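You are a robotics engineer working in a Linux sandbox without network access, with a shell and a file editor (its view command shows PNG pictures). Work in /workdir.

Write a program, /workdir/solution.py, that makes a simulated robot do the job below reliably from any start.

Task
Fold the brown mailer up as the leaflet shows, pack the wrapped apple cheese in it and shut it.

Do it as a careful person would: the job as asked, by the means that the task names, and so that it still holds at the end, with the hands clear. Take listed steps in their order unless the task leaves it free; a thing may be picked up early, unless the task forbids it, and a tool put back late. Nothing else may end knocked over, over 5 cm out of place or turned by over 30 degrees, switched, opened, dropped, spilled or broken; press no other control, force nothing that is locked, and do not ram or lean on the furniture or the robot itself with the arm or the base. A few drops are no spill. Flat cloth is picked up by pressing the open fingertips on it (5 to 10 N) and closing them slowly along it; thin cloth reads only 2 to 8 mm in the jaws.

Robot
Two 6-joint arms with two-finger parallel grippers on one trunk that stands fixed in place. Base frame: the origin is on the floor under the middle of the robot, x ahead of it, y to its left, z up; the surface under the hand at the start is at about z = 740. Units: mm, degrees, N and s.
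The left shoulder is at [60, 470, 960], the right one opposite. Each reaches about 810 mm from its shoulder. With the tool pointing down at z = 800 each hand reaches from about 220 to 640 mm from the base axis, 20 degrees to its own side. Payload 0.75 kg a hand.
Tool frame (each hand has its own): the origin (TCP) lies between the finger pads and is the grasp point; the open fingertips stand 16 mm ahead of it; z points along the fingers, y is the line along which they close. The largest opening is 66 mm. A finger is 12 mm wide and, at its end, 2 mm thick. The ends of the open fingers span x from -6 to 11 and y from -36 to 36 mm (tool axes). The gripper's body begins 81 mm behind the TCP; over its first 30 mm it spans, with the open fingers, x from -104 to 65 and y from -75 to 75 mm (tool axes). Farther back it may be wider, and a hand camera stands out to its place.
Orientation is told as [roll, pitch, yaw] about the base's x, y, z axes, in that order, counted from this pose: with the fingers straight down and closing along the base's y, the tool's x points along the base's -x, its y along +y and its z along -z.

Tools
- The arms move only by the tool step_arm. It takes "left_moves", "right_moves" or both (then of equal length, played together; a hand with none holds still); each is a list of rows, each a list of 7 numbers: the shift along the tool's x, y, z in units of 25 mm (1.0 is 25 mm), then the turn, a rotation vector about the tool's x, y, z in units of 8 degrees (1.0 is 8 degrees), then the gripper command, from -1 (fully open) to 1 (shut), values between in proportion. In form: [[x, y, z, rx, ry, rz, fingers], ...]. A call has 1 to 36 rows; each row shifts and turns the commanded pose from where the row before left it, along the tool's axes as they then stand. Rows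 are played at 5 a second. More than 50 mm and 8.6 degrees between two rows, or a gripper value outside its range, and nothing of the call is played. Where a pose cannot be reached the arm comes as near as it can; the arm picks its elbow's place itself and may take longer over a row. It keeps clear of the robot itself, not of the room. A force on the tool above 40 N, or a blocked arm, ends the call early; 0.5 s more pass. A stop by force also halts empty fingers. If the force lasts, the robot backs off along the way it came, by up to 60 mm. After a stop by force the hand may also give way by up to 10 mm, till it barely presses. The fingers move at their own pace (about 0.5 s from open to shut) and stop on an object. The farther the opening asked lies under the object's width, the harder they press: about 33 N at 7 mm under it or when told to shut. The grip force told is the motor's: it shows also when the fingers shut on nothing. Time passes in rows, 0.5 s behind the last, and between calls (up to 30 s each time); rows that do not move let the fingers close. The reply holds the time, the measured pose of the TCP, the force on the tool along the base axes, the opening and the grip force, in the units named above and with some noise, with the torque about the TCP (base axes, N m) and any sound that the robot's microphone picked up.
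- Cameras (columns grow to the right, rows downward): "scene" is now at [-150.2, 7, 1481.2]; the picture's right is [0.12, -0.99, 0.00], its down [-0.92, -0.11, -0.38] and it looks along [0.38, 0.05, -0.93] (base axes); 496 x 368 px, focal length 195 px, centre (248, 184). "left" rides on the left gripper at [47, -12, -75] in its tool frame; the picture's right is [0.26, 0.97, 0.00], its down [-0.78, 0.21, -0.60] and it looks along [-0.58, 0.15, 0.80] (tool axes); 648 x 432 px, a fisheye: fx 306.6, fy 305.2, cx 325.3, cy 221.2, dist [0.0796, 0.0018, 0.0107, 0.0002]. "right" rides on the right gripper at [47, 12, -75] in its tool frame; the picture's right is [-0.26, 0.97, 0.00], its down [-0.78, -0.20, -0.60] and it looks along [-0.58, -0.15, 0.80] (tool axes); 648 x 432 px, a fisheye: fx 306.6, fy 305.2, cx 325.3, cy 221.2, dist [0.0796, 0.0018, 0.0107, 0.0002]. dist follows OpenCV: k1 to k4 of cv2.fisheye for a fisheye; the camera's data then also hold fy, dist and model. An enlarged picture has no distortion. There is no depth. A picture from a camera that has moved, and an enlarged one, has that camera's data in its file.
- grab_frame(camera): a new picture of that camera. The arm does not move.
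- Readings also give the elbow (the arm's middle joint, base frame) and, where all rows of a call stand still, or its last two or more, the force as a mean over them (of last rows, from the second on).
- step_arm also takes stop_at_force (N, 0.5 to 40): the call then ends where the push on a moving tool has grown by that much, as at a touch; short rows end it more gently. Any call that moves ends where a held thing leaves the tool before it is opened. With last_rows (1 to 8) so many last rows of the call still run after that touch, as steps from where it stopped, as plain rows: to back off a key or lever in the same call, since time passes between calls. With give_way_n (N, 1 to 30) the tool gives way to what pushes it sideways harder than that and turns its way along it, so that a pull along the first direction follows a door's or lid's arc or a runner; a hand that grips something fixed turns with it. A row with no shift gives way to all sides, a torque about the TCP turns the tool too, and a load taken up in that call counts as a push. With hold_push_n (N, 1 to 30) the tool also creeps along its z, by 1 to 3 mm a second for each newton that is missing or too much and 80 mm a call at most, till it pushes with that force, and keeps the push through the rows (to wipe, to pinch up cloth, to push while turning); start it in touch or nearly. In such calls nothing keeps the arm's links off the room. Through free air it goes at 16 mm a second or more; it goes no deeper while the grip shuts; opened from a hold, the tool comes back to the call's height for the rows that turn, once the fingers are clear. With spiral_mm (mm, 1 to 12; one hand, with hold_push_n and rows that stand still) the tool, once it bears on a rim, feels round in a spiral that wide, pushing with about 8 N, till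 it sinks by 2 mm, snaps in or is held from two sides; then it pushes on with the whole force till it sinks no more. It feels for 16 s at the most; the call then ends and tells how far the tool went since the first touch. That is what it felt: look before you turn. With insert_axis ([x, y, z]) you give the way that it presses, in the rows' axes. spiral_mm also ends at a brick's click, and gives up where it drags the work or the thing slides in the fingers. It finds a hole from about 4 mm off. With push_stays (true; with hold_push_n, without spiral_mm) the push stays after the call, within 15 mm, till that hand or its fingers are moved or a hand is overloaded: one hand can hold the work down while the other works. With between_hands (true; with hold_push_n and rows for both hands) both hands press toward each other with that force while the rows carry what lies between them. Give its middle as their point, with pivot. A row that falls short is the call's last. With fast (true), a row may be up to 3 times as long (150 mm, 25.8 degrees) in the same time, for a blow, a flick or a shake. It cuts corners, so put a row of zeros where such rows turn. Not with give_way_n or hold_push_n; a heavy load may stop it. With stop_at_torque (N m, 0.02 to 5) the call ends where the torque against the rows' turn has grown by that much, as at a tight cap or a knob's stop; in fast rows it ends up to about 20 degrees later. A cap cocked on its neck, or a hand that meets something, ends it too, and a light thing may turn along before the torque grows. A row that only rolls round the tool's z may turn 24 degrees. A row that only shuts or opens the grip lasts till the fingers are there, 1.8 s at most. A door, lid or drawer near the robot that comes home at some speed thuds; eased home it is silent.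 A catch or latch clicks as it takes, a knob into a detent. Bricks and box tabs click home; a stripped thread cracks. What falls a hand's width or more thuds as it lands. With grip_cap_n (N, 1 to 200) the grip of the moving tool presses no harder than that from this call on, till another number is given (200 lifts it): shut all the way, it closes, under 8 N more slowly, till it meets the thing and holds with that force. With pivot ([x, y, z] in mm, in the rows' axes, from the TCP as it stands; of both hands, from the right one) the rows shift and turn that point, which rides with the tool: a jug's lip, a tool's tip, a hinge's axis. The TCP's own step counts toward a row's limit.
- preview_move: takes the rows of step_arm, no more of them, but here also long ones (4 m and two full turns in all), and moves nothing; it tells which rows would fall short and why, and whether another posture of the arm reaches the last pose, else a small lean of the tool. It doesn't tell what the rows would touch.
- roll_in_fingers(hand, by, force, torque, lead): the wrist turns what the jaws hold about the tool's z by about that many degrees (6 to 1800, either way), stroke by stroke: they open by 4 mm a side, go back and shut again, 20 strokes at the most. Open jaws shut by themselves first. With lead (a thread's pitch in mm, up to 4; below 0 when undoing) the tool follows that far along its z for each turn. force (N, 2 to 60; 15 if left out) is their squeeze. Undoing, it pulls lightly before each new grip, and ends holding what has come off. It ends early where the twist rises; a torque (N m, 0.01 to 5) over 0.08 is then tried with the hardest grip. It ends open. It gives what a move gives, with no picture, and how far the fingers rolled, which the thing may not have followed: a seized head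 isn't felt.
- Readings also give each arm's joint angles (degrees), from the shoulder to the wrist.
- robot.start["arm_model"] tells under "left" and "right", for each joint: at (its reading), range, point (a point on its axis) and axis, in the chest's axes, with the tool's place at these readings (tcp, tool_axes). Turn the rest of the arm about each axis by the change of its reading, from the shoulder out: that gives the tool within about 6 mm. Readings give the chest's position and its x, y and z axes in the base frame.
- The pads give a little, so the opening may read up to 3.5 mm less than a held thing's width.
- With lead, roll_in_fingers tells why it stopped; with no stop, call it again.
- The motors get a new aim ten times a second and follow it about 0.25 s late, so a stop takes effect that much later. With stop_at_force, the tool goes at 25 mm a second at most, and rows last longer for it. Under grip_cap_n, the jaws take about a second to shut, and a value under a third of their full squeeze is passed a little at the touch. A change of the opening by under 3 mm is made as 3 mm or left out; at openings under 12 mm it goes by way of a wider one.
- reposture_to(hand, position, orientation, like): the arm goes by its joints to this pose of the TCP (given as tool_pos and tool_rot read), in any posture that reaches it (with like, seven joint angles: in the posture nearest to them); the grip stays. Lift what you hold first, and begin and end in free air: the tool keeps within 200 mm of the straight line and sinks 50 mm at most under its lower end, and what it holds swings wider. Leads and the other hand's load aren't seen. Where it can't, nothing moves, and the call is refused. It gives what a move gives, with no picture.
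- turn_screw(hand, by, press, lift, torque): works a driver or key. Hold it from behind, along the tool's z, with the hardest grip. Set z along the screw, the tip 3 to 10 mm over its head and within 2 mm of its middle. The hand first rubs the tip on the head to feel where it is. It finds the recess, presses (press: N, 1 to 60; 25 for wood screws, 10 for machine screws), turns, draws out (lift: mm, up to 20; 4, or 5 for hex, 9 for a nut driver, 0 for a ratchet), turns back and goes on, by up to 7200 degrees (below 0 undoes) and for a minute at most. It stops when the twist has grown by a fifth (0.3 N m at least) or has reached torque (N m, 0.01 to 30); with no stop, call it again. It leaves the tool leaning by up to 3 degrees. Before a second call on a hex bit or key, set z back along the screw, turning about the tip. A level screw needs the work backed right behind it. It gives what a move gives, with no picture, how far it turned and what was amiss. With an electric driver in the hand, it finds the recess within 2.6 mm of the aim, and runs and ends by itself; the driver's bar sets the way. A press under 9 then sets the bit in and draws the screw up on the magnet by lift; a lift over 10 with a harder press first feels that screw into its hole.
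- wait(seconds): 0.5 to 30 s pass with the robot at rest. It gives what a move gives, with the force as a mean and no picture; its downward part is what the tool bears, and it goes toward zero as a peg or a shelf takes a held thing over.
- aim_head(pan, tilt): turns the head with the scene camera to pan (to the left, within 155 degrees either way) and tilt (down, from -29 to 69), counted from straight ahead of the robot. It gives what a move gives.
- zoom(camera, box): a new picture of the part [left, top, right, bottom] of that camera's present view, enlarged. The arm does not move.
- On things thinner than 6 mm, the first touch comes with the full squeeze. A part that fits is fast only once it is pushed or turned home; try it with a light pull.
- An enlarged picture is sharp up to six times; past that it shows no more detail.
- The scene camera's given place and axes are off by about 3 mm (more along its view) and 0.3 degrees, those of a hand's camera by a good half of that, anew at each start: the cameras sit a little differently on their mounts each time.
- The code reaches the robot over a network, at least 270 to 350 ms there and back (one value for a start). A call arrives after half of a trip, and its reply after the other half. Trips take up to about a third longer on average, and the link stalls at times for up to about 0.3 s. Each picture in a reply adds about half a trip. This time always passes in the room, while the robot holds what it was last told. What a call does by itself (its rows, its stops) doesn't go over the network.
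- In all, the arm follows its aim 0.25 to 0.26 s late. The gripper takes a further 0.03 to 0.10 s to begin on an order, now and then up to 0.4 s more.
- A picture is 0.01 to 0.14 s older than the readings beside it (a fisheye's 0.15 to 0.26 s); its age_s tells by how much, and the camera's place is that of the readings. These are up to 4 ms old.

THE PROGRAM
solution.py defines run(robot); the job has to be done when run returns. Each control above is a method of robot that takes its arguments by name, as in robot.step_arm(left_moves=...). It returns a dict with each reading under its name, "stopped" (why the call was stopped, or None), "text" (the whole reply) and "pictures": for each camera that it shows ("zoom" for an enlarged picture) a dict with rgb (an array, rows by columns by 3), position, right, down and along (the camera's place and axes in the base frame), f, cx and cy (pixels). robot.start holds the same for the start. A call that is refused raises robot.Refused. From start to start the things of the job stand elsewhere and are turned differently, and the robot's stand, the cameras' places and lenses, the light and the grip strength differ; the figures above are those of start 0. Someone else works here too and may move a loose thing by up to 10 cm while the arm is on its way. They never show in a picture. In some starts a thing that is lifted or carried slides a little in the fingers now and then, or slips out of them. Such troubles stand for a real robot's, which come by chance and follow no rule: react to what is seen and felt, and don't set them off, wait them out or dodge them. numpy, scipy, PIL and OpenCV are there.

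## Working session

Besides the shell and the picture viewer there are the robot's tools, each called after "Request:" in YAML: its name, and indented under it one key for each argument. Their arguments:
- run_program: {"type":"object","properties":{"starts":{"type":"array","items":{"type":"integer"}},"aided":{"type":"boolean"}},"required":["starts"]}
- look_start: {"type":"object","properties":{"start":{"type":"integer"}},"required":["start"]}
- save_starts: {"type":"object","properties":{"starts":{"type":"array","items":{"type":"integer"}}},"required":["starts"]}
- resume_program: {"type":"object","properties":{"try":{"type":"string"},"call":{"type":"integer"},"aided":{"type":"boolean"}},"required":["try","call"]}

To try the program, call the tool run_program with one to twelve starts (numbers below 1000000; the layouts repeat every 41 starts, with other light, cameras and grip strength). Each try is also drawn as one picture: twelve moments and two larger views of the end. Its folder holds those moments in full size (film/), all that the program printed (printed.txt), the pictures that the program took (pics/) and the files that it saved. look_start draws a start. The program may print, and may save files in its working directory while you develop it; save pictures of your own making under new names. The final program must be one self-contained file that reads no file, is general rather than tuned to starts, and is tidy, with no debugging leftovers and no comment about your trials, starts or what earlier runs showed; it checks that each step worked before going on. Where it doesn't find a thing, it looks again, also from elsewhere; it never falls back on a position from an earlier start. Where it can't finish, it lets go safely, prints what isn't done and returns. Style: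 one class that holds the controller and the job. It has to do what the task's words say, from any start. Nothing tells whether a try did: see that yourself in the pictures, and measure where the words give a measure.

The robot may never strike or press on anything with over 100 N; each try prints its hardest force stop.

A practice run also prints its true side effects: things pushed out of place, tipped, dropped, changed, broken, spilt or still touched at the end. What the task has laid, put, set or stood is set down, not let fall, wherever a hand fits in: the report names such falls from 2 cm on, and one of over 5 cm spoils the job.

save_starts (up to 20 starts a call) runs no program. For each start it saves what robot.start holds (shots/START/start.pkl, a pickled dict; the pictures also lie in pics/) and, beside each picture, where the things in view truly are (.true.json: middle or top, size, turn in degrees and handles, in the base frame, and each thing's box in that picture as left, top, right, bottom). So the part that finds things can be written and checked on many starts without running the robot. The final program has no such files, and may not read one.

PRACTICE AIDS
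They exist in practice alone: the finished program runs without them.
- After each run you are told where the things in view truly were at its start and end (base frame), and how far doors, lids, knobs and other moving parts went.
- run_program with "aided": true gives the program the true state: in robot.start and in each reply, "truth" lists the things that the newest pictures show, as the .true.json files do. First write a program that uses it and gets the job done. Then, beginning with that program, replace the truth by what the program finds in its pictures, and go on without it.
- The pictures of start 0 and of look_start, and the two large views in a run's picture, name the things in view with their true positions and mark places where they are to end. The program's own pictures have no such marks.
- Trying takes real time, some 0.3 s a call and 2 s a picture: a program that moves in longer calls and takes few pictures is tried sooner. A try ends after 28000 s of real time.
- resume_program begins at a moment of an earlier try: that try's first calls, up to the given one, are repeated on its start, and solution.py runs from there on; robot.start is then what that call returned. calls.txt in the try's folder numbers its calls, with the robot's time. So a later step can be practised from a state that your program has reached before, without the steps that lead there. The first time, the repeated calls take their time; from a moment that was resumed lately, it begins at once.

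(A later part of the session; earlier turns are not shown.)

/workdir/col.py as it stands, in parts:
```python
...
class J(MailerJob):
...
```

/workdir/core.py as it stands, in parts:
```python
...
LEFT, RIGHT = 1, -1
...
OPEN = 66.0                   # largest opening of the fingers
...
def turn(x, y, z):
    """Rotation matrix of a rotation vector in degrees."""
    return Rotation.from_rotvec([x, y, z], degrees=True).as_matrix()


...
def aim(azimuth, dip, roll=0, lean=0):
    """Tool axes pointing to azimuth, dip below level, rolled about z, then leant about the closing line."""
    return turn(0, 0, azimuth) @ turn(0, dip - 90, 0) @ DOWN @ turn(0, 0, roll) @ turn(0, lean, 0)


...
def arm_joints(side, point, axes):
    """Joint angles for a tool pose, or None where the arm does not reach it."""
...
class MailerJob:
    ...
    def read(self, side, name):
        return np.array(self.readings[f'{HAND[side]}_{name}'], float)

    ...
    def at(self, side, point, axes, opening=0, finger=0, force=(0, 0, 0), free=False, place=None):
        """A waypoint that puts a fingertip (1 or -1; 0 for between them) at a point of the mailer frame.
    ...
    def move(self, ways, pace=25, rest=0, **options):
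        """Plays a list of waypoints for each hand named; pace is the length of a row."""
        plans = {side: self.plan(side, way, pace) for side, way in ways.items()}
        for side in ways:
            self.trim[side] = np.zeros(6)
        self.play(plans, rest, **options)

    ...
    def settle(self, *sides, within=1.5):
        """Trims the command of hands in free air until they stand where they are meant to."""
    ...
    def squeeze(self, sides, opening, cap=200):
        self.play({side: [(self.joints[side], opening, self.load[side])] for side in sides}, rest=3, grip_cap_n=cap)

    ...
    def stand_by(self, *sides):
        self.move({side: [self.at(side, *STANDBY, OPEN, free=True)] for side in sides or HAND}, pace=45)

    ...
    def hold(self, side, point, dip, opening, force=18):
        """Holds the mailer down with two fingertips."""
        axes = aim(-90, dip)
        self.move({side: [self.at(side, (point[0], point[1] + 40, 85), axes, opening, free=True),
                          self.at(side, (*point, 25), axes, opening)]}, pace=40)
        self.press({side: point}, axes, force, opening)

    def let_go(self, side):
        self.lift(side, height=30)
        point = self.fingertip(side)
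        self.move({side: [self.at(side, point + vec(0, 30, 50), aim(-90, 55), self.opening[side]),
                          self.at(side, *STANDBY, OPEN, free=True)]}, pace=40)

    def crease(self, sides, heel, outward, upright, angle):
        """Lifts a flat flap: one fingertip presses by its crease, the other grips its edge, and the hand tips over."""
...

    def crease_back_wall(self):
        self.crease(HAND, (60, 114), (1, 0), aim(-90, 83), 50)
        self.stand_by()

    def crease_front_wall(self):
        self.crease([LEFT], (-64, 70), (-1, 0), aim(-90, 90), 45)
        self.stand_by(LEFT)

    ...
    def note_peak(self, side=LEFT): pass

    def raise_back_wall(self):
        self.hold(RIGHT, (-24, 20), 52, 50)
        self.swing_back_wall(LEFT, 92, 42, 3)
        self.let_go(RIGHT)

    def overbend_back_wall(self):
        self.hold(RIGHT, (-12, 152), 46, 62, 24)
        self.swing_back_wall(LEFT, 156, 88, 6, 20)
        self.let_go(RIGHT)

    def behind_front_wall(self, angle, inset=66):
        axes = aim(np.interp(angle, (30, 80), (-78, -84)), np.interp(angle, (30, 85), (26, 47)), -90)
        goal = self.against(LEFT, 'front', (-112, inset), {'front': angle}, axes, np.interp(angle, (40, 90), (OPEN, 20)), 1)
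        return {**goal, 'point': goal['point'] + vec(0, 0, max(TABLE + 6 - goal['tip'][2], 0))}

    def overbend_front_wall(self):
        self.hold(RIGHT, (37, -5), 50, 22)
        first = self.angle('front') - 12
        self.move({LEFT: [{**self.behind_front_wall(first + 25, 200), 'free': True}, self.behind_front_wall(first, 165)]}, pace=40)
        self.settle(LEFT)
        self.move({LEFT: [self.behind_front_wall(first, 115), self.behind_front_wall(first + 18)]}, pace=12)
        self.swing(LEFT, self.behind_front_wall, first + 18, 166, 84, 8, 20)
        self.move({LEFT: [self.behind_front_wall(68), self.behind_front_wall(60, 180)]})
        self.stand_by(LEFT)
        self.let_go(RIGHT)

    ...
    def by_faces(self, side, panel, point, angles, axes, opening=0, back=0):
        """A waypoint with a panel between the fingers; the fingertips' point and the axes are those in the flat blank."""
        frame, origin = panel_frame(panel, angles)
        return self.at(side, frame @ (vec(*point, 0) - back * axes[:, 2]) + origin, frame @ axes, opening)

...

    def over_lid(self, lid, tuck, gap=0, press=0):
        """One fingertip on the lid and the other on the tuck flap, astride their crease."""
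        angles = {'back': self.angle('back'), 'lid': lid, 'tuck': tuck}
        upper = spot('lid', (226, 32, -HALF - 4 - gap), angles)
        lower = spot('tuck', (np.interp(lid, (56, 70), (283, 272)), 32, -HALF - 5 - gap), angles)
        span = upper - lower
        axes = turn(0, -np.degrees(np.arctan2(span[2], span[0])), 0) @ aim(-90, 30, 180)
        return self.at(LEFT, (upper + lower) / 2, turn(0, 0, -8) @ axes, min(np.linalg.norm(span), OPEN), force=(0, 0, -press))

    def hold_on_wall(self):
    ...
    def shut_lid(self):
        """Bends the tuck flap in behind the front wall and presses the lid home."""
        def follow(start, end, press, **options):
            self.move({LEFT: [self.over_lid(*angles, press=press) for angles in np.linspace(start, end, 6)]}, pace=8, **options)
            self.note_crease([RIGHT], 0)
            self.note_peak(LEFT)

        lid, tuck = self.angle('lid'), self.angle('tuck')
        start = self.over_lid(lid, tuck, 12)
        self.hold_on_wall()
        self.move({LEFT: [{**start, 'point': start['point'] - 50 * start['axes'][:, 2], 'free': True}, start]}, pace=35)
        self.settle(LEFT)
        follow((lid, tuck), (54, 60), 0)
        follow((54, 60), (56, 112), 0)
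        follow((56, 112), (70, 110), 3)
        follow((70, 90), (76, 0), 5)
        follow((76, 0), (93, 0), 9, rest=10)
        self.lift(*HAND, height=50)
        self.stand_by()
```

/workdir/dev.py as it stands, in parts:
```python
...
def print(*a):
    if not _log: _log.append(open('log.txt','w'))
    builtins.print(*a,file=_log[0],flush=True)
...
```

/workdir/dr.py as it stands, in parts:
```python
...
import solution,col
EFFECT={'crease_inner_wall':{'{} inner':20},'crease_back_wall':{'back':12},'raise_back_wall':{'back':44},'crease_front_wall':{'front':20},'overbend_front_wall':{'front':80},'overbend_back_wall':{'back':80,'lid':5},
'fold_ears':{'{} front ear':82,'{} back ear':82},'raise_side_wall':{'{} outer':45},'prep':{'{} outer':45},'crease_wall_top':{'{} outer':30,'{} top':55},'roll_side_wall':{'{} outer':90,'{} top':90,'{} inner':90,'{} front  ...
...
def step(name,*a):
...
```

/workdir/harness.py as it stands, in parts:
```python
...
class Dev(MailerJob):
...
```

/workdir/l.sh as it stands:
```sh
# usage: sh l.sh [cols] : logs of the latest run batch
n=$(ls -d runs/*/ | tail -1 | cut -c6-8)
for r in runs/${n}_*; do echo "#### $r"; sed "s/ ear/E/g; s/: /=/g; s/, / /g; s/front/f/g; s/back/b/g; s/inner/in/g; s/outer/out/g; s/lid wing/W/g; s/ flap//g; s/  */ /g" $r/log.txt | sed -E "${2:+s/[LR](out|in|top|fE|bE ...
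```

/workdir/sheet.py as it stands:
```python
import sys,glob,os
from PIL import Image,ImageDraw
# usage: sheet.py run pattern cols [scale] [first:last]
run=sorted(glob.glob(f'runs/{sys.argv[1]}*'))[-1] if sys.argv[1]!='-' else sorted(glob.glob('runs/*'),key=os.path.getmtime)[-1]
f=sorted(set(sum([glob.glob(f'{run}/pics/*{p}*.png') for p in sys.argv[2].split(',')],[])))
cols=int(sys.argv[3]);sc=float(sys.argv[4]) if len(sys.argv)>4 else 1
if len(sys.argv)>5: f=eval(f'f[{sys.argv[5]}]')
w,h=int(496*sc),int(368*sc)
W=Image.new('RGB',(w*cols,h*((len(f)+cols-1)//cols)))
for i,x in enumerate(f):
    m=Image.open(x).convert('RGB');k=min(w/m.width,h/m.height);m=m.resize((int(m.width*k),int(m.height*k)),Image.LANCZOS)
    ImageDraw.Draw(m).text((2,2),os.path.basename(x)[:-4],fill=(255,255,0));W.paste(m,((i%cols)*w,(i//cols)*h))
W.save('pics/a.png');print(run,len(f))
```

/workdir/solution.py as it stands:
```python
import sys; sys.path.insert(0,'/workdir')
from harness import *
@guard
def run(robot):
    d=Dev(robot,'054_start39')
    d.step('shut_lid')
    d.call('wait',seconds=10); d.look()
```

View /workdir/pics/a.png

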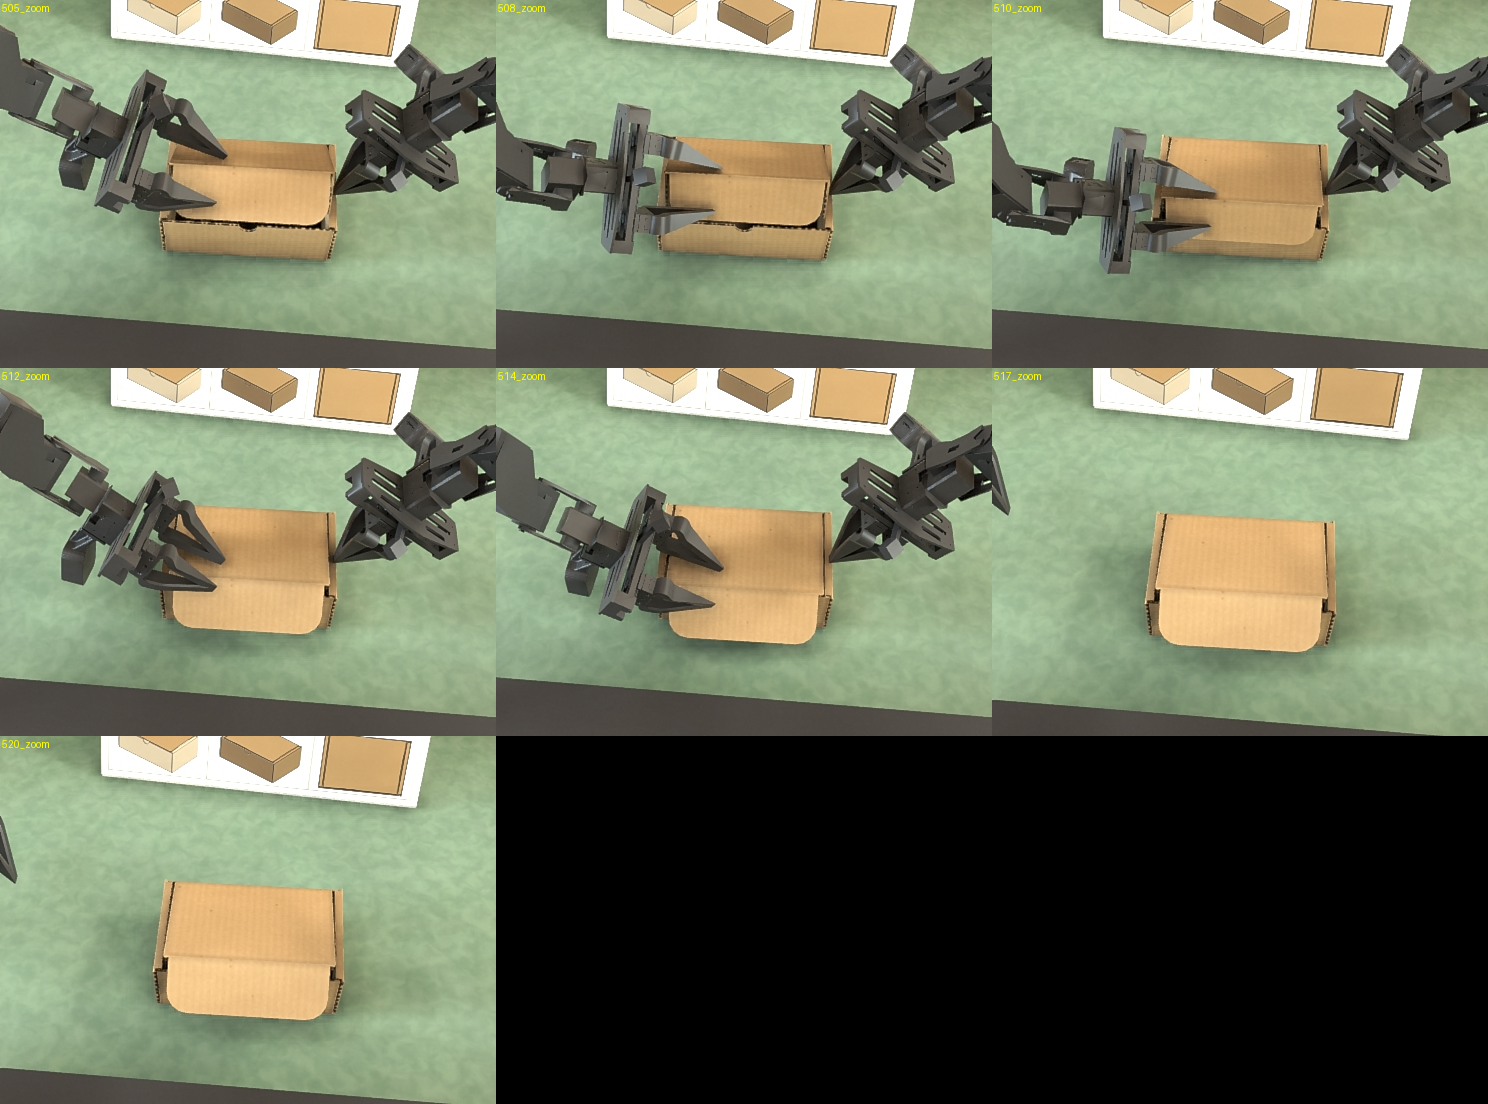

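```bash
cd /workdir && python3 - <<'E'
import re
s=open('core.py').read()
s=s.replace('''    def over_lid(self, lid, tuck, gap=0, press=0):''','''    def over_lid(self, lid, tuck, gap=0, press=0):''')
s=s.replace('''min(np.linalg.norm(span), OPEN), force=(0, 0, -press))''','''min(np.linalg.norm(span), OPEN),
                       force=(np.interp(tuck, (60, 115), (0, 6)), 0, -press))''')
s=s.replace('''        follow((54, 60), (56, 112), 0)
        follow((56, 112), (70, 110), 3)
        follow((70, 90), (76, 0), 5)''','''        follow((54, 60), (54, 122), 1)
        follow((54, 122), (69, 120), 2)
        follow((69, 90), (76, 0), 5)''')
open('core.py','w').write(s)
E
python3 dr.py 380 "{**$(cat box.txt),'lid':37,'tuck':48,'left wing':86,'right wing':86}" 2>&1 | tail -5
```

```text
shut_lid () 113 rows q5min [41. 34.] |q4,q6|max [147.  91.] l.fin+1/tuck -1@38-82; l.fin-1/lid -1@38-100; l.fin+1/left wing 1@58-64; l.fin-1/tuck 4@100-100; l.fin-1/left wing -1@100-100
```

Request:
resume_program:
  try: "054_start39"
  call: 432
  aided: true

```text
start 39: the program ran to its end; ended at 941 s after 28 calls; force stops 0; side effects: none; picture: runs/056_start39/film.png
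truly, at the start (base frame, mm): brown mailer middle [320.0, 117.0, 741.0], turned -89.0 degrees; wrapped apple cheese middle [266.0, -230.0, 756.0], turned -92.0 degrees; brown mailer inside top [324.0, 117.0, 743.0], turned -89.0 degrees; brown mailer left outer wall middle [316.0, 247.0, 741.0], turned to 0.0 degrees (shut 90.0, open 0.0); brown mailer right inner wall middle [325.0, -82.0, 741.0], turned to 0.0 degrees (shut 90.0, open 0.0); brown mailer back wall middle [413.0, 120.0, 741.0], turned to -0.0 degrees (shut 90.0, open 0.0); brown mailer right wall top middle [324.0, -47.0, 741.0], turned to 0.0 degrees (shut 90.0, open 0.0); brown mailer front wall middle [227.0, 115.0, 741.0], turned to 0.0 degrees (shut 90.0, open 0.0); brown mailer right front ear middle [231.0, -7.0, 741.0], turned to -0.0 degrees (shut 90.0, open 0.0); brown mailer right outer wall middle [323.0, -13.0, 741.0], turned to 0.0 degrees (shut 90.0, open 0.0); brown mailer left back ear middle [408.0, 242.0, 741.0], turned to 0.0 degrees (shut 90.0, open 0.0); brown mailer left wall top middle [315.0, 282.0, 741.0], turned to 0.0 degrees (shut 90.0, open 0.0); brown mailer left front ear middle [225.0, 237.0, 741.0], turned to -0.0 degrees (shut 90.0, open 0.0); brown mailer left inner wall middle [314.0, 316.0, 741.0], turned to 0.0 degrees (shut 90.0, open 0.0); brown mailer right back ear middle [414.0, -3.0, 741.0], turned to 0.0 degrees (shut 90.0, open 0.0); brown mailer lid middle [504.0, 122.0, 741.0], turned to 0.0 degrees (shut 90.0, open 0.0)
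truly, at the end (base frame, mm): brown mailer middle [383.0, 12.0, 741.0], turned -89.0 degrees; wrapped apple cheese middle [383.0, 9.0, 759.0], turned 1.0 degrees; brown mailer left wall top middle [382.0, 107.0, 805.0], turned to 81.7 degrees (shut 90.0, open 0.0); brown mailer right wall top middle [384.0, -83.0, 805.0], turned to 82.2 degrees (shut 90.0, open 0.0); brown mailer left outer wall middle [382.0, 110.0, 773.0], turned to 89.6 degrees (shut 90.0, open 0.0); brown mailer right outer wall middle [384.0, -87.0, 773.0], turned to 89.7 degrees (shut 90.0, open 0.0); brown mailer left inner wall middle [382.0, 104.0, 774.0], turned to 98.0 degrees (shut 90.0, open 0.0); brown mailer left lid wing middle [382.0, 100.0, 779.0], turned to 88.6 degrees (shut 90.0, open 0.0); brown mailer right inner wall middle [383.0, -80.0, 774.0], turned to 98.1 degrees (shut 90.0, open 0.0); brown mailer right lid wing middle [384.0, -76.0, 779.0], turned to 87.9 degrees (shut 90.0, open 0.0); brown mailer lid middle [383.0, 12.0, 802.0], turned to 91.0 degrees (shut 90.0, open 0.0); brown mailer tuck flap middle [324.0, 11.0, 772.0], turned to 88.6 degrees (shut 90.0, open 0.0); brown mailer front wall middle [321.0, 11.0, 773.0], turned to 89.2 degrees (shut 90.0, open 0.0); brown mailer back wall middle [443.0, 12.0, 773.0], turned to 91.2 degrees (shut 90.0, open 0.0)
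truly, parts that move: brown mailer left outer wall turns from 90 (shut) to 0 (open) degrees: 0 at the start, 0 to 90.2 on the way, 89.6 at the end; brown mailer right inner wall turns from 90 (shut) to 0 (open) degrees: 0 at the start, 0 to 98.4 on the way, 98.1 at the end; brown mailer back wall turns from 90 (shut) to 0 (open) degrees: -0 at the start, -0 to 91.2 on the way, 91.2 at the end; brown mailer right wall top turns from 90 (shut) to 0 (open) degrees: 0 at the start, 0 to 82.2 on the way, 82.2 at the end; brown mailer front wall turns from 90 (shut) to 0 (open) degrees: 0 at the start, 0 to 89.4 on the way, 89.2 at the end; brown mailer right front ear turns from 90 (shut) to 0 (open) degrees: -0 at the start, -0 to -0 on the way, -0 at the end; brown mailer right outer wall turns from 90 (shut) to 0 (open) degrees: 0 at the start, 0 to 90.4 on the way, 89.7 at the end; brown mailer left back ear turns from 90 (shut) to 0 (open) degrees: 0 at the start, 0 to 0 on the way, 0 at the end
```

```bash
cd /workdir && sh l.sh 220 1; python3 sheet.py 056 zoom 3 0.9 0:6
```

```text
#### runs/056_start39
resumed at call 432 882.2 882.2
>> shut_lid
443 r tip [-5.6 94.7 65.6] err [-0.5 -1.2 -2.3] F [-2. -2. 22.3] w 0.0 [-5.6 94.7 65.6] 16.7
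443 l tip [-73.8 35.8 122.1] err [2.4 0.1 0.4] F [ 5.3 -4.4 -1.7] w 57.8 [-16.8 28.2 127.5]
 ang 444 {b=91 f=89 lid=53 LW=88 RW=89 tuck=60} [382.0 12.0 741.0] 1.0 0
445 r tip [-5.5 94.2 66.2] err [-0.4 -0.7 -1.8] F [-1.2 -2.5 22. ] w 0.0 [-5.5 94.2 66.2] 16.5
445 l tip [-36.6 37.1 94.5] err [9.1 3.7 0.2] F [-3.3 0.4 6.6] w 41.9 [-10.6 34.2 127.1]
 ang 446 {b=91 f=89 lid=54 LW=88 RW=89 tuck=127} [382.0 12.0 741.0] 1.0 0
 ! 447 stopped in row 6 (left hand)=the held thing left the tool; the commanded pose is now the measured one
449 r tip [-5.2 94.4 65.9] err [-0.1 -0.9 -2.1] F [ 1.6 -1.5 21.2] w 0.0 [-5.2 94.4 65.9] 17.1
449 l tip [-37. 37.8 83.4] err [15.1 5.3 6.9] F [ 0.2 -0.7 7.3] w 33.3 [-18.2 36.5 110.8]
 ang 450 {b=90 f=89 lid=63 LW=88 RW=89 tuck=129} [383.0 12.0 741.0] 0.0 0
451 r tip [-5.5 93.9 65.8] err [-0.5 -0.3 -2.2] F [ 1.4 -0.8 21.1] w 0.0 [-5.5 93.9 65.8] 16.9
451 l tip [-81. 36.7 100.1] err [ 1.3 1.5 -3.4] F [-4. 2.1 4.8] w 46.9 [-36. 30.4 88.7]
 ang 452 {b=91 f=89 lid=78 LW=88 RW=88 tuck=99} [383.0 12.0 741.0] 1.0 0
453 r tip [-5.1 94.1 65.6] err [-0.1 -0.5 -2.3] F [ 0.5 -1.2 20.8] w 0.0 [-5.1 94.1 65.6] 16.5
453 l tip [-88.2 32.7 61.9] err [-0.7 -2.5 2. ] F [ 1.2 -0.9 13.6] w 46.9 [-41.9 26.1 64.7]
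 ang 454 {b=91 f=89 lid=91 LW=89 RW=88 tuck=89} [383.0 12.0 741.0] 1.0 0
 ang 457 {b=91 f=89 lid=91 LW=89 RW=88 tuck=89} [383.0 12.0 741.0] 1.0 0
== shut_lid=call 458 t 929.2 378.7 8.7 0.3
 ang 460 {b=91 f=89 lid=91 LW=89 RW=88 tuck=89} [383.0 12.0 741.0] 1.0 0
runs/056_start39 6
```

View /workdir/pics/a.png

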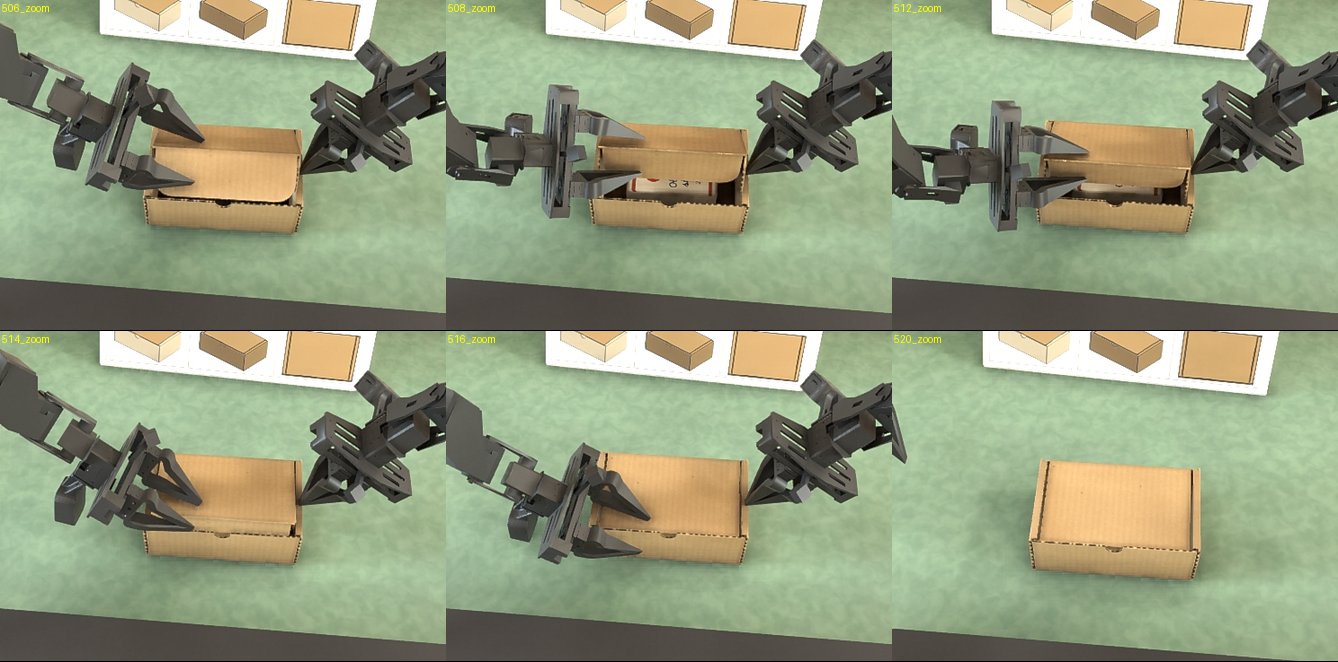

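```bash
cd /workdir && python3 - <<'E'
import re
s=open('core.py').read()
s=s.replace("(60, 115), (0, 6))","(60, 115), (0, 3))")
s=s.replace('''        follow((54, 60), (54, 122), 1)
        follow((54, 122), (69, 120), 2)
        follow((69, 90), (76, 0), 5)''','''        follow((54, 60), (54, 121), 1)
        follow((54, 121), (70, 120), 3)
        follow((70, 90), (77, 0), 5)''').replace("follow((76, 0), (93, 0), 9","follow((77, 0), (93, 0), 9")
a=s.index("    def crease_back_wall(self):"); b=s.index("    def crease_front_wall")
s=s[:a]+'''    def crease_back_ear(self):
        self.crease([LEFT], (88, 92), (0, 1), aim(0, 90), 45)
        self.stand_by(LEFT)

'''+s[b:]
a=s.index("    def raise_back_wall(self):"); b=s.index("    def overbend_back_wall")
s=s[:a]+'''    def raise_back_wall(self):
        """Takes the left back ear by its faces and lifts the back wall by it."""
        def grip(wall, opening=0, back=0):
            return self.by_faces(LEFT, 'left back ear', (97, 122), {'back': wall, 'left back ear': 40}, aim(-112, 0, -90),
                                 opening, back)

        def under(*point):
            return self.at(LEFT, point, aim(-108, 30, -90), OPEN, 1)

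        self.hold(RIGHT, (-24, 20), 52, 50)
        self.move({LEFT: [{**under(112, 175, 45), 'free': True}, under(110, 166, 9)]}, pace=35)
        self.settle(LEFT)
        self.move({LEFT: [under(105, 148, 8), under(97, 122, 8), grip(0, 8)]}, pace=8)
        self.note_peak(LEFT)
        self.squeeze([LEFT], 0)
        self.note_peak(LEFT)
        self.move({LEFT: [grip(wall) for wall in np.linspace(0, 88, 12)]}, pace=12, rest=10)
        self.note_peak(LEFT)
        self.move({LEFT: [grip(wall) for wall in np.linspace(88, 46, 6)]}, pace=14)
        self.squeeze([LEFT], 20)
        self.move({LEFT: [grip(46, 20, 60)]})
        self.stand_by(LEFT)
        self.let_go(RIGHT)

'''+s[b:]
open('core.py','w').write(s)
E
cat > solution.py <<'E'
import sys; sys.path.insert(0,'/workdir')
from harness import *
@guard
def run(robot):
    d=Dev(robot,'023_start39')
    d.step('crease_inner_wall',LEFT)
    d.step('crease_inner_wall',RIGHT)
    d.step('crease_back_ear')
    d.step('raise_back_wall')
    d.step('draw_forward')
E
sed -i "s/'crease_back_wall':{'back':12}/'crease_back_ear':{'left back ear':18}/" dr.py
python3 dr.py 345; python3 dr.py 290; ls runs/023_start39/snap*
```

```text
crease_inner_wall (1,) 56 rows q5min [37. 45.] |q4,q6|max [43. 64.] 
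crease_inner_wall (-1,) 56 rows q5min [45. 37.] |q4,q6|max [43. 64.] 
crease_back_ear () 39 rows q5min [45. 45.] |q4,q6|max [43. 47.] 
r/dr.py", line 30, in step
    REC.clear(); LAST.clear(); d.path=[]; d.label=name; d.arg=a; getattr(d,name)(*a); W={}
                                                                 ~~~~~~~~~~~~~~~^^^^
  File "/workdir/core.py", line 926, in raise_back_wall
    self.move({LEFT: [grip(wall) for wall in np.linspace(0, 88, 12)]}, pace=12, rest=10)
    ~~~~~~~~~^^^^^^^^^^^^^^^^^^^^^^^^^^^^^^^^^^^^^^^^^^^^^^^^^^^^^^^^^^^^^^^^^^^^^^^^^^^
  File "/workdir/core.py", line 510, in move
    plans = {side: self.plan(side, way, pace) for side, way in ways.items()}
                   ~~~~~~~~~^^^^^^^^^^^^^^^^^
  File "/workdir/core.py", line 483, in plan
    end = self.joints_for(side, goal['point'], goal['axes'])
  File "/workdir/core.py", line 455, in joints_for
    raise RuntimeError(f'the {HAND[side]} hand cannot reach {np.round(point)}')
RuntimeError: the left hand cannot reach [381. 127. 784.]

crease_inner_wall (1,) 57 rows q5min [32. 41.] |q4,q6|max [45. 69.] 
crease_inner_wall (-1,) 57 rows q5min [41. 32.] |q4,q6|max [45. 69.] 
crease_back_ear () 40 rows q5min [41. 41.] |q4,q6|max [45. 52.] 
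r/dr.py", line 30, in step
    REC.clear(); LAST.clear(); d.path=[]; d.label=name; d.arg=a; getattr(d,name)(*a); W={}
                                                                 ~~~~~~~~~~~~~~~^^^^
  File "/workdir/core.py", line 926, in raise_back_wall
    self.move({LEFT: [grip(wall) for wall in np.linspace(0, 88, 12)]}, pace=12, rest=10)
    ~~~~~~~~~^^^^^^^^^^^^^^^^^^^^^^^^^^^^^^^^^^^^^^^^^^^^^^^^^^^^^^^^^^^^^^^^^^^^^^^^^^^
  File "/workdir/core.py", line 510, in move
    plans = {side: self.plan(side, way, pace) for side, way in ways.items()}
                   ~~~~~~~~~^^^^^^^^^^^^^^^^^
  File "/workdir/core.py", line 483, in plan
    end = self.joints_for(side, goal['point'], goal['axes'])
  File "/workdir/core.py", line 455, in joints_for
    raise RuntimeError(f'the {HAND[side]} hand cannot reach {np.round(point)}')
RuntimeError: the left hand cannot reach [332. 127. 787.]

runs/023_start39/snap31.pkl
runs/023_start39/snap59.pkl
runs/023_start39/snap8.pkl
runs/023_start39/snap85.pkl
```

```bash
cd /workdir && cat > t.py <<'E'
from col import *
for x0 in (290,345):
  j=J(x0)
  for az in(-95,-112,-125,-135):
    for ear in (40,55):
      print(x0,az,ear,end=': ')
      for wall in (0,30,50,65,80,90):
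        w=j.by_faces(LEFT,'left back ear',(97,122),{'back':wall,'left back ear':ear},aim(az,0,-90))
        q=arm_joints(LEFT,w['point'],w['axes']); print(None if q is None else q[3:].round().astype(int),end=' ')
      print()
E
python3 t.py
```

```text
290 -95 40: [ 83  46 -43] [ 129   37 -103] [ 159   50 -141] None None None 
290 -95 55: [ 57  38 -13] [ 137   15 -101] [-168   35 -158] [-157   56 -169] None None 
290 -112 40: [ 64  64 -27] [ 82  38 -62] [ 122   30 -109] [ 156   37 -147] None None 
290 -112 55: [48 61 -5] [ 58  26 -27] [ 143   10 -115] [-164   27 -169] None None 
290 -125 40: [ 56  79 -19] [ 59  50 -41] [ 77  30 -67] [ 120   21 -113] [ 169   29 -165] None 
290 -125 55: [45 79 -1] [ 43  44 -13] [ 49  18 -24] None None [-143   41  168] 
290 -135 40: [ 53  92 -14] [ 49  61 -31] [ 54  38 -44] [ 70  21 -65] [ 147   12 -144] None 
290 -135 55: [45 93  3] [37 58 -9] [ 35  33 -11] [27 12 -6] [-125   11  146] [-132   25  154] 
345 -95 40: [ 74  49 -34] [115  36 -91] [ 149   45 -135] [ 164   59 -156] None None 
345 -95 55: [50 45 -7] [108  14 -76] None [-166   51 -168] None None 
345 -112 40: [ 59  70 -19] [ 72  42 -53] [106  30 -96] [ 142   33 -138] [ 166   47 -167] None 
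345 -112 55: [44 69  0] [ 49  32 -21] [104  10 -81] None None None 
345 -125 40: [ 54  87 -11] [ 53  56 -35] [ 66  34 -58] [ 99  22 -96] [ 153   25 -155] None 
345 -125 55: [43 89  5] [ 38  51 -11] [ 42  24 -21] [ 92   5 -75] None [-152   36  168] 
345 -135 40: None [ 45  69 -27] [ 47  45 -40] [ 58  26 -56] [ 114   12 -115] None 
345 -135 55: None [34 66 -6] [ 31  39 -11] [ 27  18 -11] [-122    5  137] [-139   20  154] 
```

```bash
cd /workdir && sed -i "s/'left back ear': 40}, aim(-112, 0, -90)/'left back ear': 39}, aim(-121, 0, -90)/; s/np.linspace(0, 88, 12)/np.linspace(0, 76, 11)/; s/np.linspace(88, 46, 6)/np.linspace(76, 42, 5)/; s/grip(46, 20, 60)/grip(42, 20, 60)/; s/aim(-108, 30, -90), OPEN, 1/aim(-115, 30, -90), OPEN, 1/; s/under(112, 175, 45), 'free': True}, under(110, 166, 9)/under(114, 175, 45), 'free': True}, under(112, 166, 9)/; s/under(105, 148, 8)/under(106, 148, 8)/" core.py; python3 dr.py 345 | tail -2; python3 dr.py 290 | tail -2
```

```text
raise_back_wall () 105 rows q5min [25. 24.] |q4,q6|max [147. 149.] l.fin+1/left back ear -1@34-72; l.fin-1/left back ear -1@42-72
draw_forward () 34 rows q5min [31. 31.] |q4,q6|max [41. 53.] 
raise_back_wall () 105 rows q5min [25. 20.] |q4,q6|max [162. 159.] l.fin+1/left back ear -1@34-72; l.fin-1/left back ear -1@42-72
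draw_forward () 39 rows q5min [27. 27.] |q4,q6|max [41. 63.] l.fin+1/left back ear -1@20-26; l.fin-1/left back ear -1@20-26; l.d405/left wing -1@22-26; r.fin-1/right back ear -1@22-26; r.fin+1/right back ear -1@22-26; r.d405/right wing -1@22-26
```

Request:
resume_program:
  try: "023_start39"
  call: 85
  aided: true

```text
start 39: the program ran to its end; ended at 186 s after 39 calls; force stops 0; side effects: parcel box back is still touched; parcel box left back ear is still touched; picture: runs/057_start39/film.png
truly, at the start (base frame, mm): brown mailer middle [320.0, 117.0, 741.0], turned -89.0 degrees; wrapped apple cheese middle [266.0, -230.0, 756.0], turned -92.0 degrees; brown mailer inside top [324.0, 117.0, 743.0], turned -89.0 degrees; brown mailer left outer wall middle [316.0, 247.0, 741.0], turned to 0.0 degrees (shut 90.0, open 0.0); brown mailer right inner wall middle [325.0, -82.0, 741.0], turned to 0.0 degrees (shut 90.0, open 0.0); brown mailer back wall middle [413.0, 120.0, 741.0], turned to -0.0 degrees (shut 90.0, open 0.0); brown mailer right wall top middle [324.0, -47.0, 741.0], turned to 0.0 degrees (shut 90.0, open 0.0); brown mailer front wall middle [227.0, 115.0, 741.0], turned to 0.0 degrees (shut 90.0, open 0.0); brown mailer right front ear middle [231.0, -7.0, 741.0], turned to -0.0 degrees (shut 90.0, open 0.0); brown mailer right outer wall middle [323.0, -13.0, 741.0], turned to 0.0 degrees (shut 90.0, open 0.0); brown mailer left back ear middle [408.0, 242.0, 741.0], turned to 0.0 degrees (shut 90.0, open 0.0); brown mailer left wall top middle [315.0, 282.0, 741.0], turned to 0.0 degrees (shut 90.0, open 0.0); brown mailer left front ear middle [225.0, 237.0, 741.0], turned to -0.0 degrees (shut 90.0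, open 0.0); brown mailer left inner wall middle [314.0, 316.0, 741.0], turned to 0.0 degrees (shut 90.0, open 0.0); brown mailer right back ear middle [414.0, -3.0, 741.0], turned to 0.0 degrees (shut 90.0, open 0.0); brown mailer lid middle [504.0, 122.0, 741.0], turned to 0.0 degrees (shut 90.0, open 0.0)
truly, at the end (base frame, mm): brown mailer middle [332.0, 8.0, 742.0], turned -89.0 degrees; wrapped apple cheese middle [590.0, -333.0, 756.0], turned -90.0 degrees; brown mailer inside top [336.0, 8.0, 743.0], turned -89.0 degrees; brown mailer left back ear middle [422.0, 131.0, 746.0], turned to 9.6 degrees (shut 90.0, open 0.0); brown mailer left outer wall middle [330.0, 138.0, 742.0], turned to 0.1 degrees (shut 90.0, open 0.0); brown mailer left wall top middle [330.0, 173.0, 742.0], turned to -1.4 degrees (shut 90.0, open 0.0); brown mailer left lid wing middle [516.0, 121.0, 742.0], turned to 0.0 degrees (shut 90.0, open 0.0); brown mailer left inner wall middle [329.0, 206.0, 749.0], turned to 15.3 degrees (shut 90.0, open 0.0); brown mailer back wall middle [425.0, 9.0, 741.0], turned to -0.0 degrees (shut 90.0, open 0.0); brown mailer right inner wall middle [335.0, -190.0, 751.0], turned to 18.8 degrees (shut 90.0, open 0.0); brown mailer lid middle [516.0, 11.0, 741.0], turned to 0.0 degrees (shut 90.0, open 0.0); brown mailer right wall top middle [334.0, -157.0, 742.0], turned to -0.5 degrees (shut 90.0, open 0.0); brown mailer left front ear middle [239.0, 129.0, 742.0], turned to 0.0 degrees (shut 90.0, open 0.0); brown mailer right outer wall middle [334.0, -122.0, 742.0], turned to 0.0 degrees (shut 90.0, open 0.0); brown mailer front wall middle [239.0, 7.0, 742.0], turned to 0.0 degrees (shut 90.0, open 0.0); brown mailer tuck flap middle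 [604.0, 12.0, 742.0], turned to 0.0 degrees (shut 90.0, open 0.0)
truly, parts that move: brown mailer left outer wall turns from 90 (shut) to 0 (open) degrees: 0 at the start, -1.4 to 0.1 on the way, 0.1 at the end; brown mailer right inner wall turns from 90 (shut) to 0 (open) degrees: 0 at the start, 0 to 46.9 on the way, 18.8 at the end; brown mailer back wall turns from 90 (shut) to 0 (open) degrees: -0 at the start, -0.1 to -0 on the way, -0 at the end; brown mailer right wall top turns from 90 (shut) to 0 (open) degrees: 0 at the start, -0.5 to 0.4 on the way, -0.5 at the end; brown mailer front wall turns from 90 (shut) to 0 (open) degrees: 0 at the start, 0 to 0 on the way, 0 at the end; brown mailer right front ear turns from 90 (shut) to 0 (open) degrees: -0 at the start, -0 to -0 on the way, 0 at the end; brown mailer right outer wall turns from 90 (shut) to 0 (open) degrees: 0 at the start, -0.1 to 0.1 on the way, 0 at the end; brown mailer left back ear turns from 90 (shut) to 0 (open) degrees: 0 at the start, 0 to 9.6 on the way, 9.6 at the end
```

```bash
cd /workdir; sh l.sh 220; python3 sheet.py 057 zoom 3 0.9
```

```text
#### runs/057_start39
resumed at call 85 107.8 107.8
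>> crease_in_wall 1
89 l tip [ -1.9 171.1 3.2] err [-0.6 0.1 -0.3] F [ 3.4 -3.8 11. ] w 66.0 [ -1.8 237. 0.7] 0.3
90 l tip [ -2.5 175.8 3.4] err [-1.3 -0.6 0. ] F [ 1.8 -4.1 9.5] w 55.1 [ -2.7 230.8 1.2] 9.3
91 l tip [ -2. 175.2 4.3] err [ 0.5 -0.7 0.8] F [-4.4 6.4 23.7] w 54.8 [ -2.2 229.6 10.9] 8.2
92 l tip [ -2. 172.4 6.8] err [ 0.5 -3.3 3.3] F [-4.2 5.7 26.8] w 54.8 [ -1.9 211.3 45.4] 11.0
 ang 93 {Lin=47} [332.0 8.0 742.0] 0.0 0
 ang 98 {Lin=15} [332.0 6.0 742.0] 0.0 0
== crease_in_wall=call 99 t 137.0 328.9 3.2 -0.1
>> crease_in_wall -1
106 r tip [ 1.3 166. 1.9] err [0.4 0.2 0.1] F [-5.6 -7.2 23.4] w 65.0 [ 1.7 231. -0.5] 0.0
107 r tip [ 1.7 165.6 1.7] err [0.8 1.6 0.1] F [-4.3 -6.1 23. ] w 63.0 [ 2.1 228.6 -0.4] 7.7
108 r tip [ 1.4 166.2 1.9] err [-0.2 -0.5 -0. ] F [-3.9 -6.7 21.1] w 62.7 [ 1.5 228.4 9.2] 10.2
109 r tip [ 2.4 168.2 4. ] err [ 0.7 -0.9 0.5] F [-3.7 -7.8 23.4] w 57.8 [ 2.3 209.1 44.8] 10.4
 ang 110 {Rin=47 Lin=15} [332.0 6.0 742.0] 0.0 0
 ang 115 {Rin=19 Lin=15} [332.0 6.0 742.0] 0.0 0
== crease_in_wall=call 116 t 168.7 328.8 3.1 -0.1
>> crease_b_ear
122 l tip [86.7 93.2 3.5] err [ 0.6 -0.5 0.6] F [ 6.1 -4. 10.2] w 66.0 [ 87.2 159.1 0.9] 1.0
123 l tip [85.2 96.3 3.3] err [-1. -1.7 0.6] F [ 2. -0.2 10.2] w 57.4 [ 85.4 153.6 1.1] 8.2
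124 l tip [85. 97.6 3. ] err [-0.1 0.3 -0.3] F [-5. 6.7 22.2] w 55.4 [ 85.1 152.6 10. ] 9.9
^^^^^^^^^^^^^^^^^^^^^
 File "/workdir/core.py" line 861 in tip_over
 self.move({side=[{**self.at(side heels[side] tipped(by) widths[side] finger (0 0 -17)) 'opening'=0}
 ~~~~~~~~~^^^^^^^^^^^^^^^^^^^^^^^^^^^^^^^^^^^^^^^^^^^^^^^^^^^^^^^^^^^^^^^^^^^^^^^^^^^^^^^^^^^^^^^^^^^^^^^^^^^^
 for by in angles] for side in sides} pace=10)
 ^^^^^^^^^^^^^^^^^^^^^^^^^^^^^^^^^^^^^^^^^^^^^^
 File "/workdir/core.py" line 510 in move
 plans = {side=self.plan(side way pace) for side way in ways.items()}
 ~~~~~~~~~^^^^^^^^^^^^^^^^^
 File "/workdir/core.py" line 483 in plan
 end = self.joints_for(side goal['point'] goal['axes'])
 File "/workdir/core.py" line 455 in joints_for
 raise RuntimeError(f'the {HAND[side]} hand cannot reach {np.round(point)}')
RuntimeError=the left hand cannot reach [414. 107. 774.]

runs/057_start39 4
```

```bash
cd /workdir && cat > t.py <<'E'
from col import *
for x0 in (280,315,355):
  j=J(x0)
  for name,up in (('0,90',aim(0,90)),('0,82',aim(0,82)),('0,75',aim(0,75)),('0,68',aim(0,68))):
      print(x0,name,end=': ')
      for by in (0,20,35,45):
        w=j.at(LEFT,(88,96,3),turn(by,0,0)@up,56,-1)
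        q=arm_joints(LEFT,w['point'],w['axes']); print(None if q is None else q.round().astype(int),end=' ')
      print()
E
python3 t.py
```

```text
280 0,90: [48 39 92  0 49 48] [ 54  49  72 -12  75  59] [ 57  61  53 -18  97  60] None 
280 0,82: [51 37 97 -9 41 58] [ 57  46  79 -19  69  64] [ 60  57  61 -24  90  63] [ 61  66  46 -28 104  60] 
280 0,75: [ 54  35 101 -21  36  70] [ 59  44  84 -26  64  70] [ 62  54  67 -29  84  67] [ 63  62  54 -33  98  63] 
280 0,68: [ 57  35 105 -35  33  86] [ 61  43  88 -34  60  78] [ 64  52  73 -35  79  72] [ 65  60  62 -38  92  67] 
315 0,90: [45 43 84  0 53 45] [ 51  53  64 -13  79  55] [ 54  67  41 -20 102  55] None 
315 0,82: [48 40 91 -8 44 54] [ 53  50  71 -19  71  60] [ 57  61  52 -25  93  59] None 
315 0,75: [ 50  38  95 -19  38  64] [ 56  47  77 -26  66  66] [ 59  58  60 -31  86  63] [ 60  67  45 -35 100  58] 
315 0,68: [ 53  37 100 -33  34  79] [ 58  46  83 -34  61  73] [ 61  55  67 -37  80  67] [ 62  63  54 -40  93  62] 
355 0,90: [42 48 74  0 58 42] [ 48  59  51 -13  85  51] None None 
355 0,82: [44 44 82 -7 48 49] [ 50  55  61 -20  75  55] None None 
355 0,75: [ 47  42  88 -17  41  58] [ 52  52  69 -26  68  61] [ 55  63  49 -32  89  57] None 
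355 0,68: [ 49  41  93 -29  35  71] [ 54  49  75 -33  62  68] [ 57  59  58 -38  82  62] None 
```

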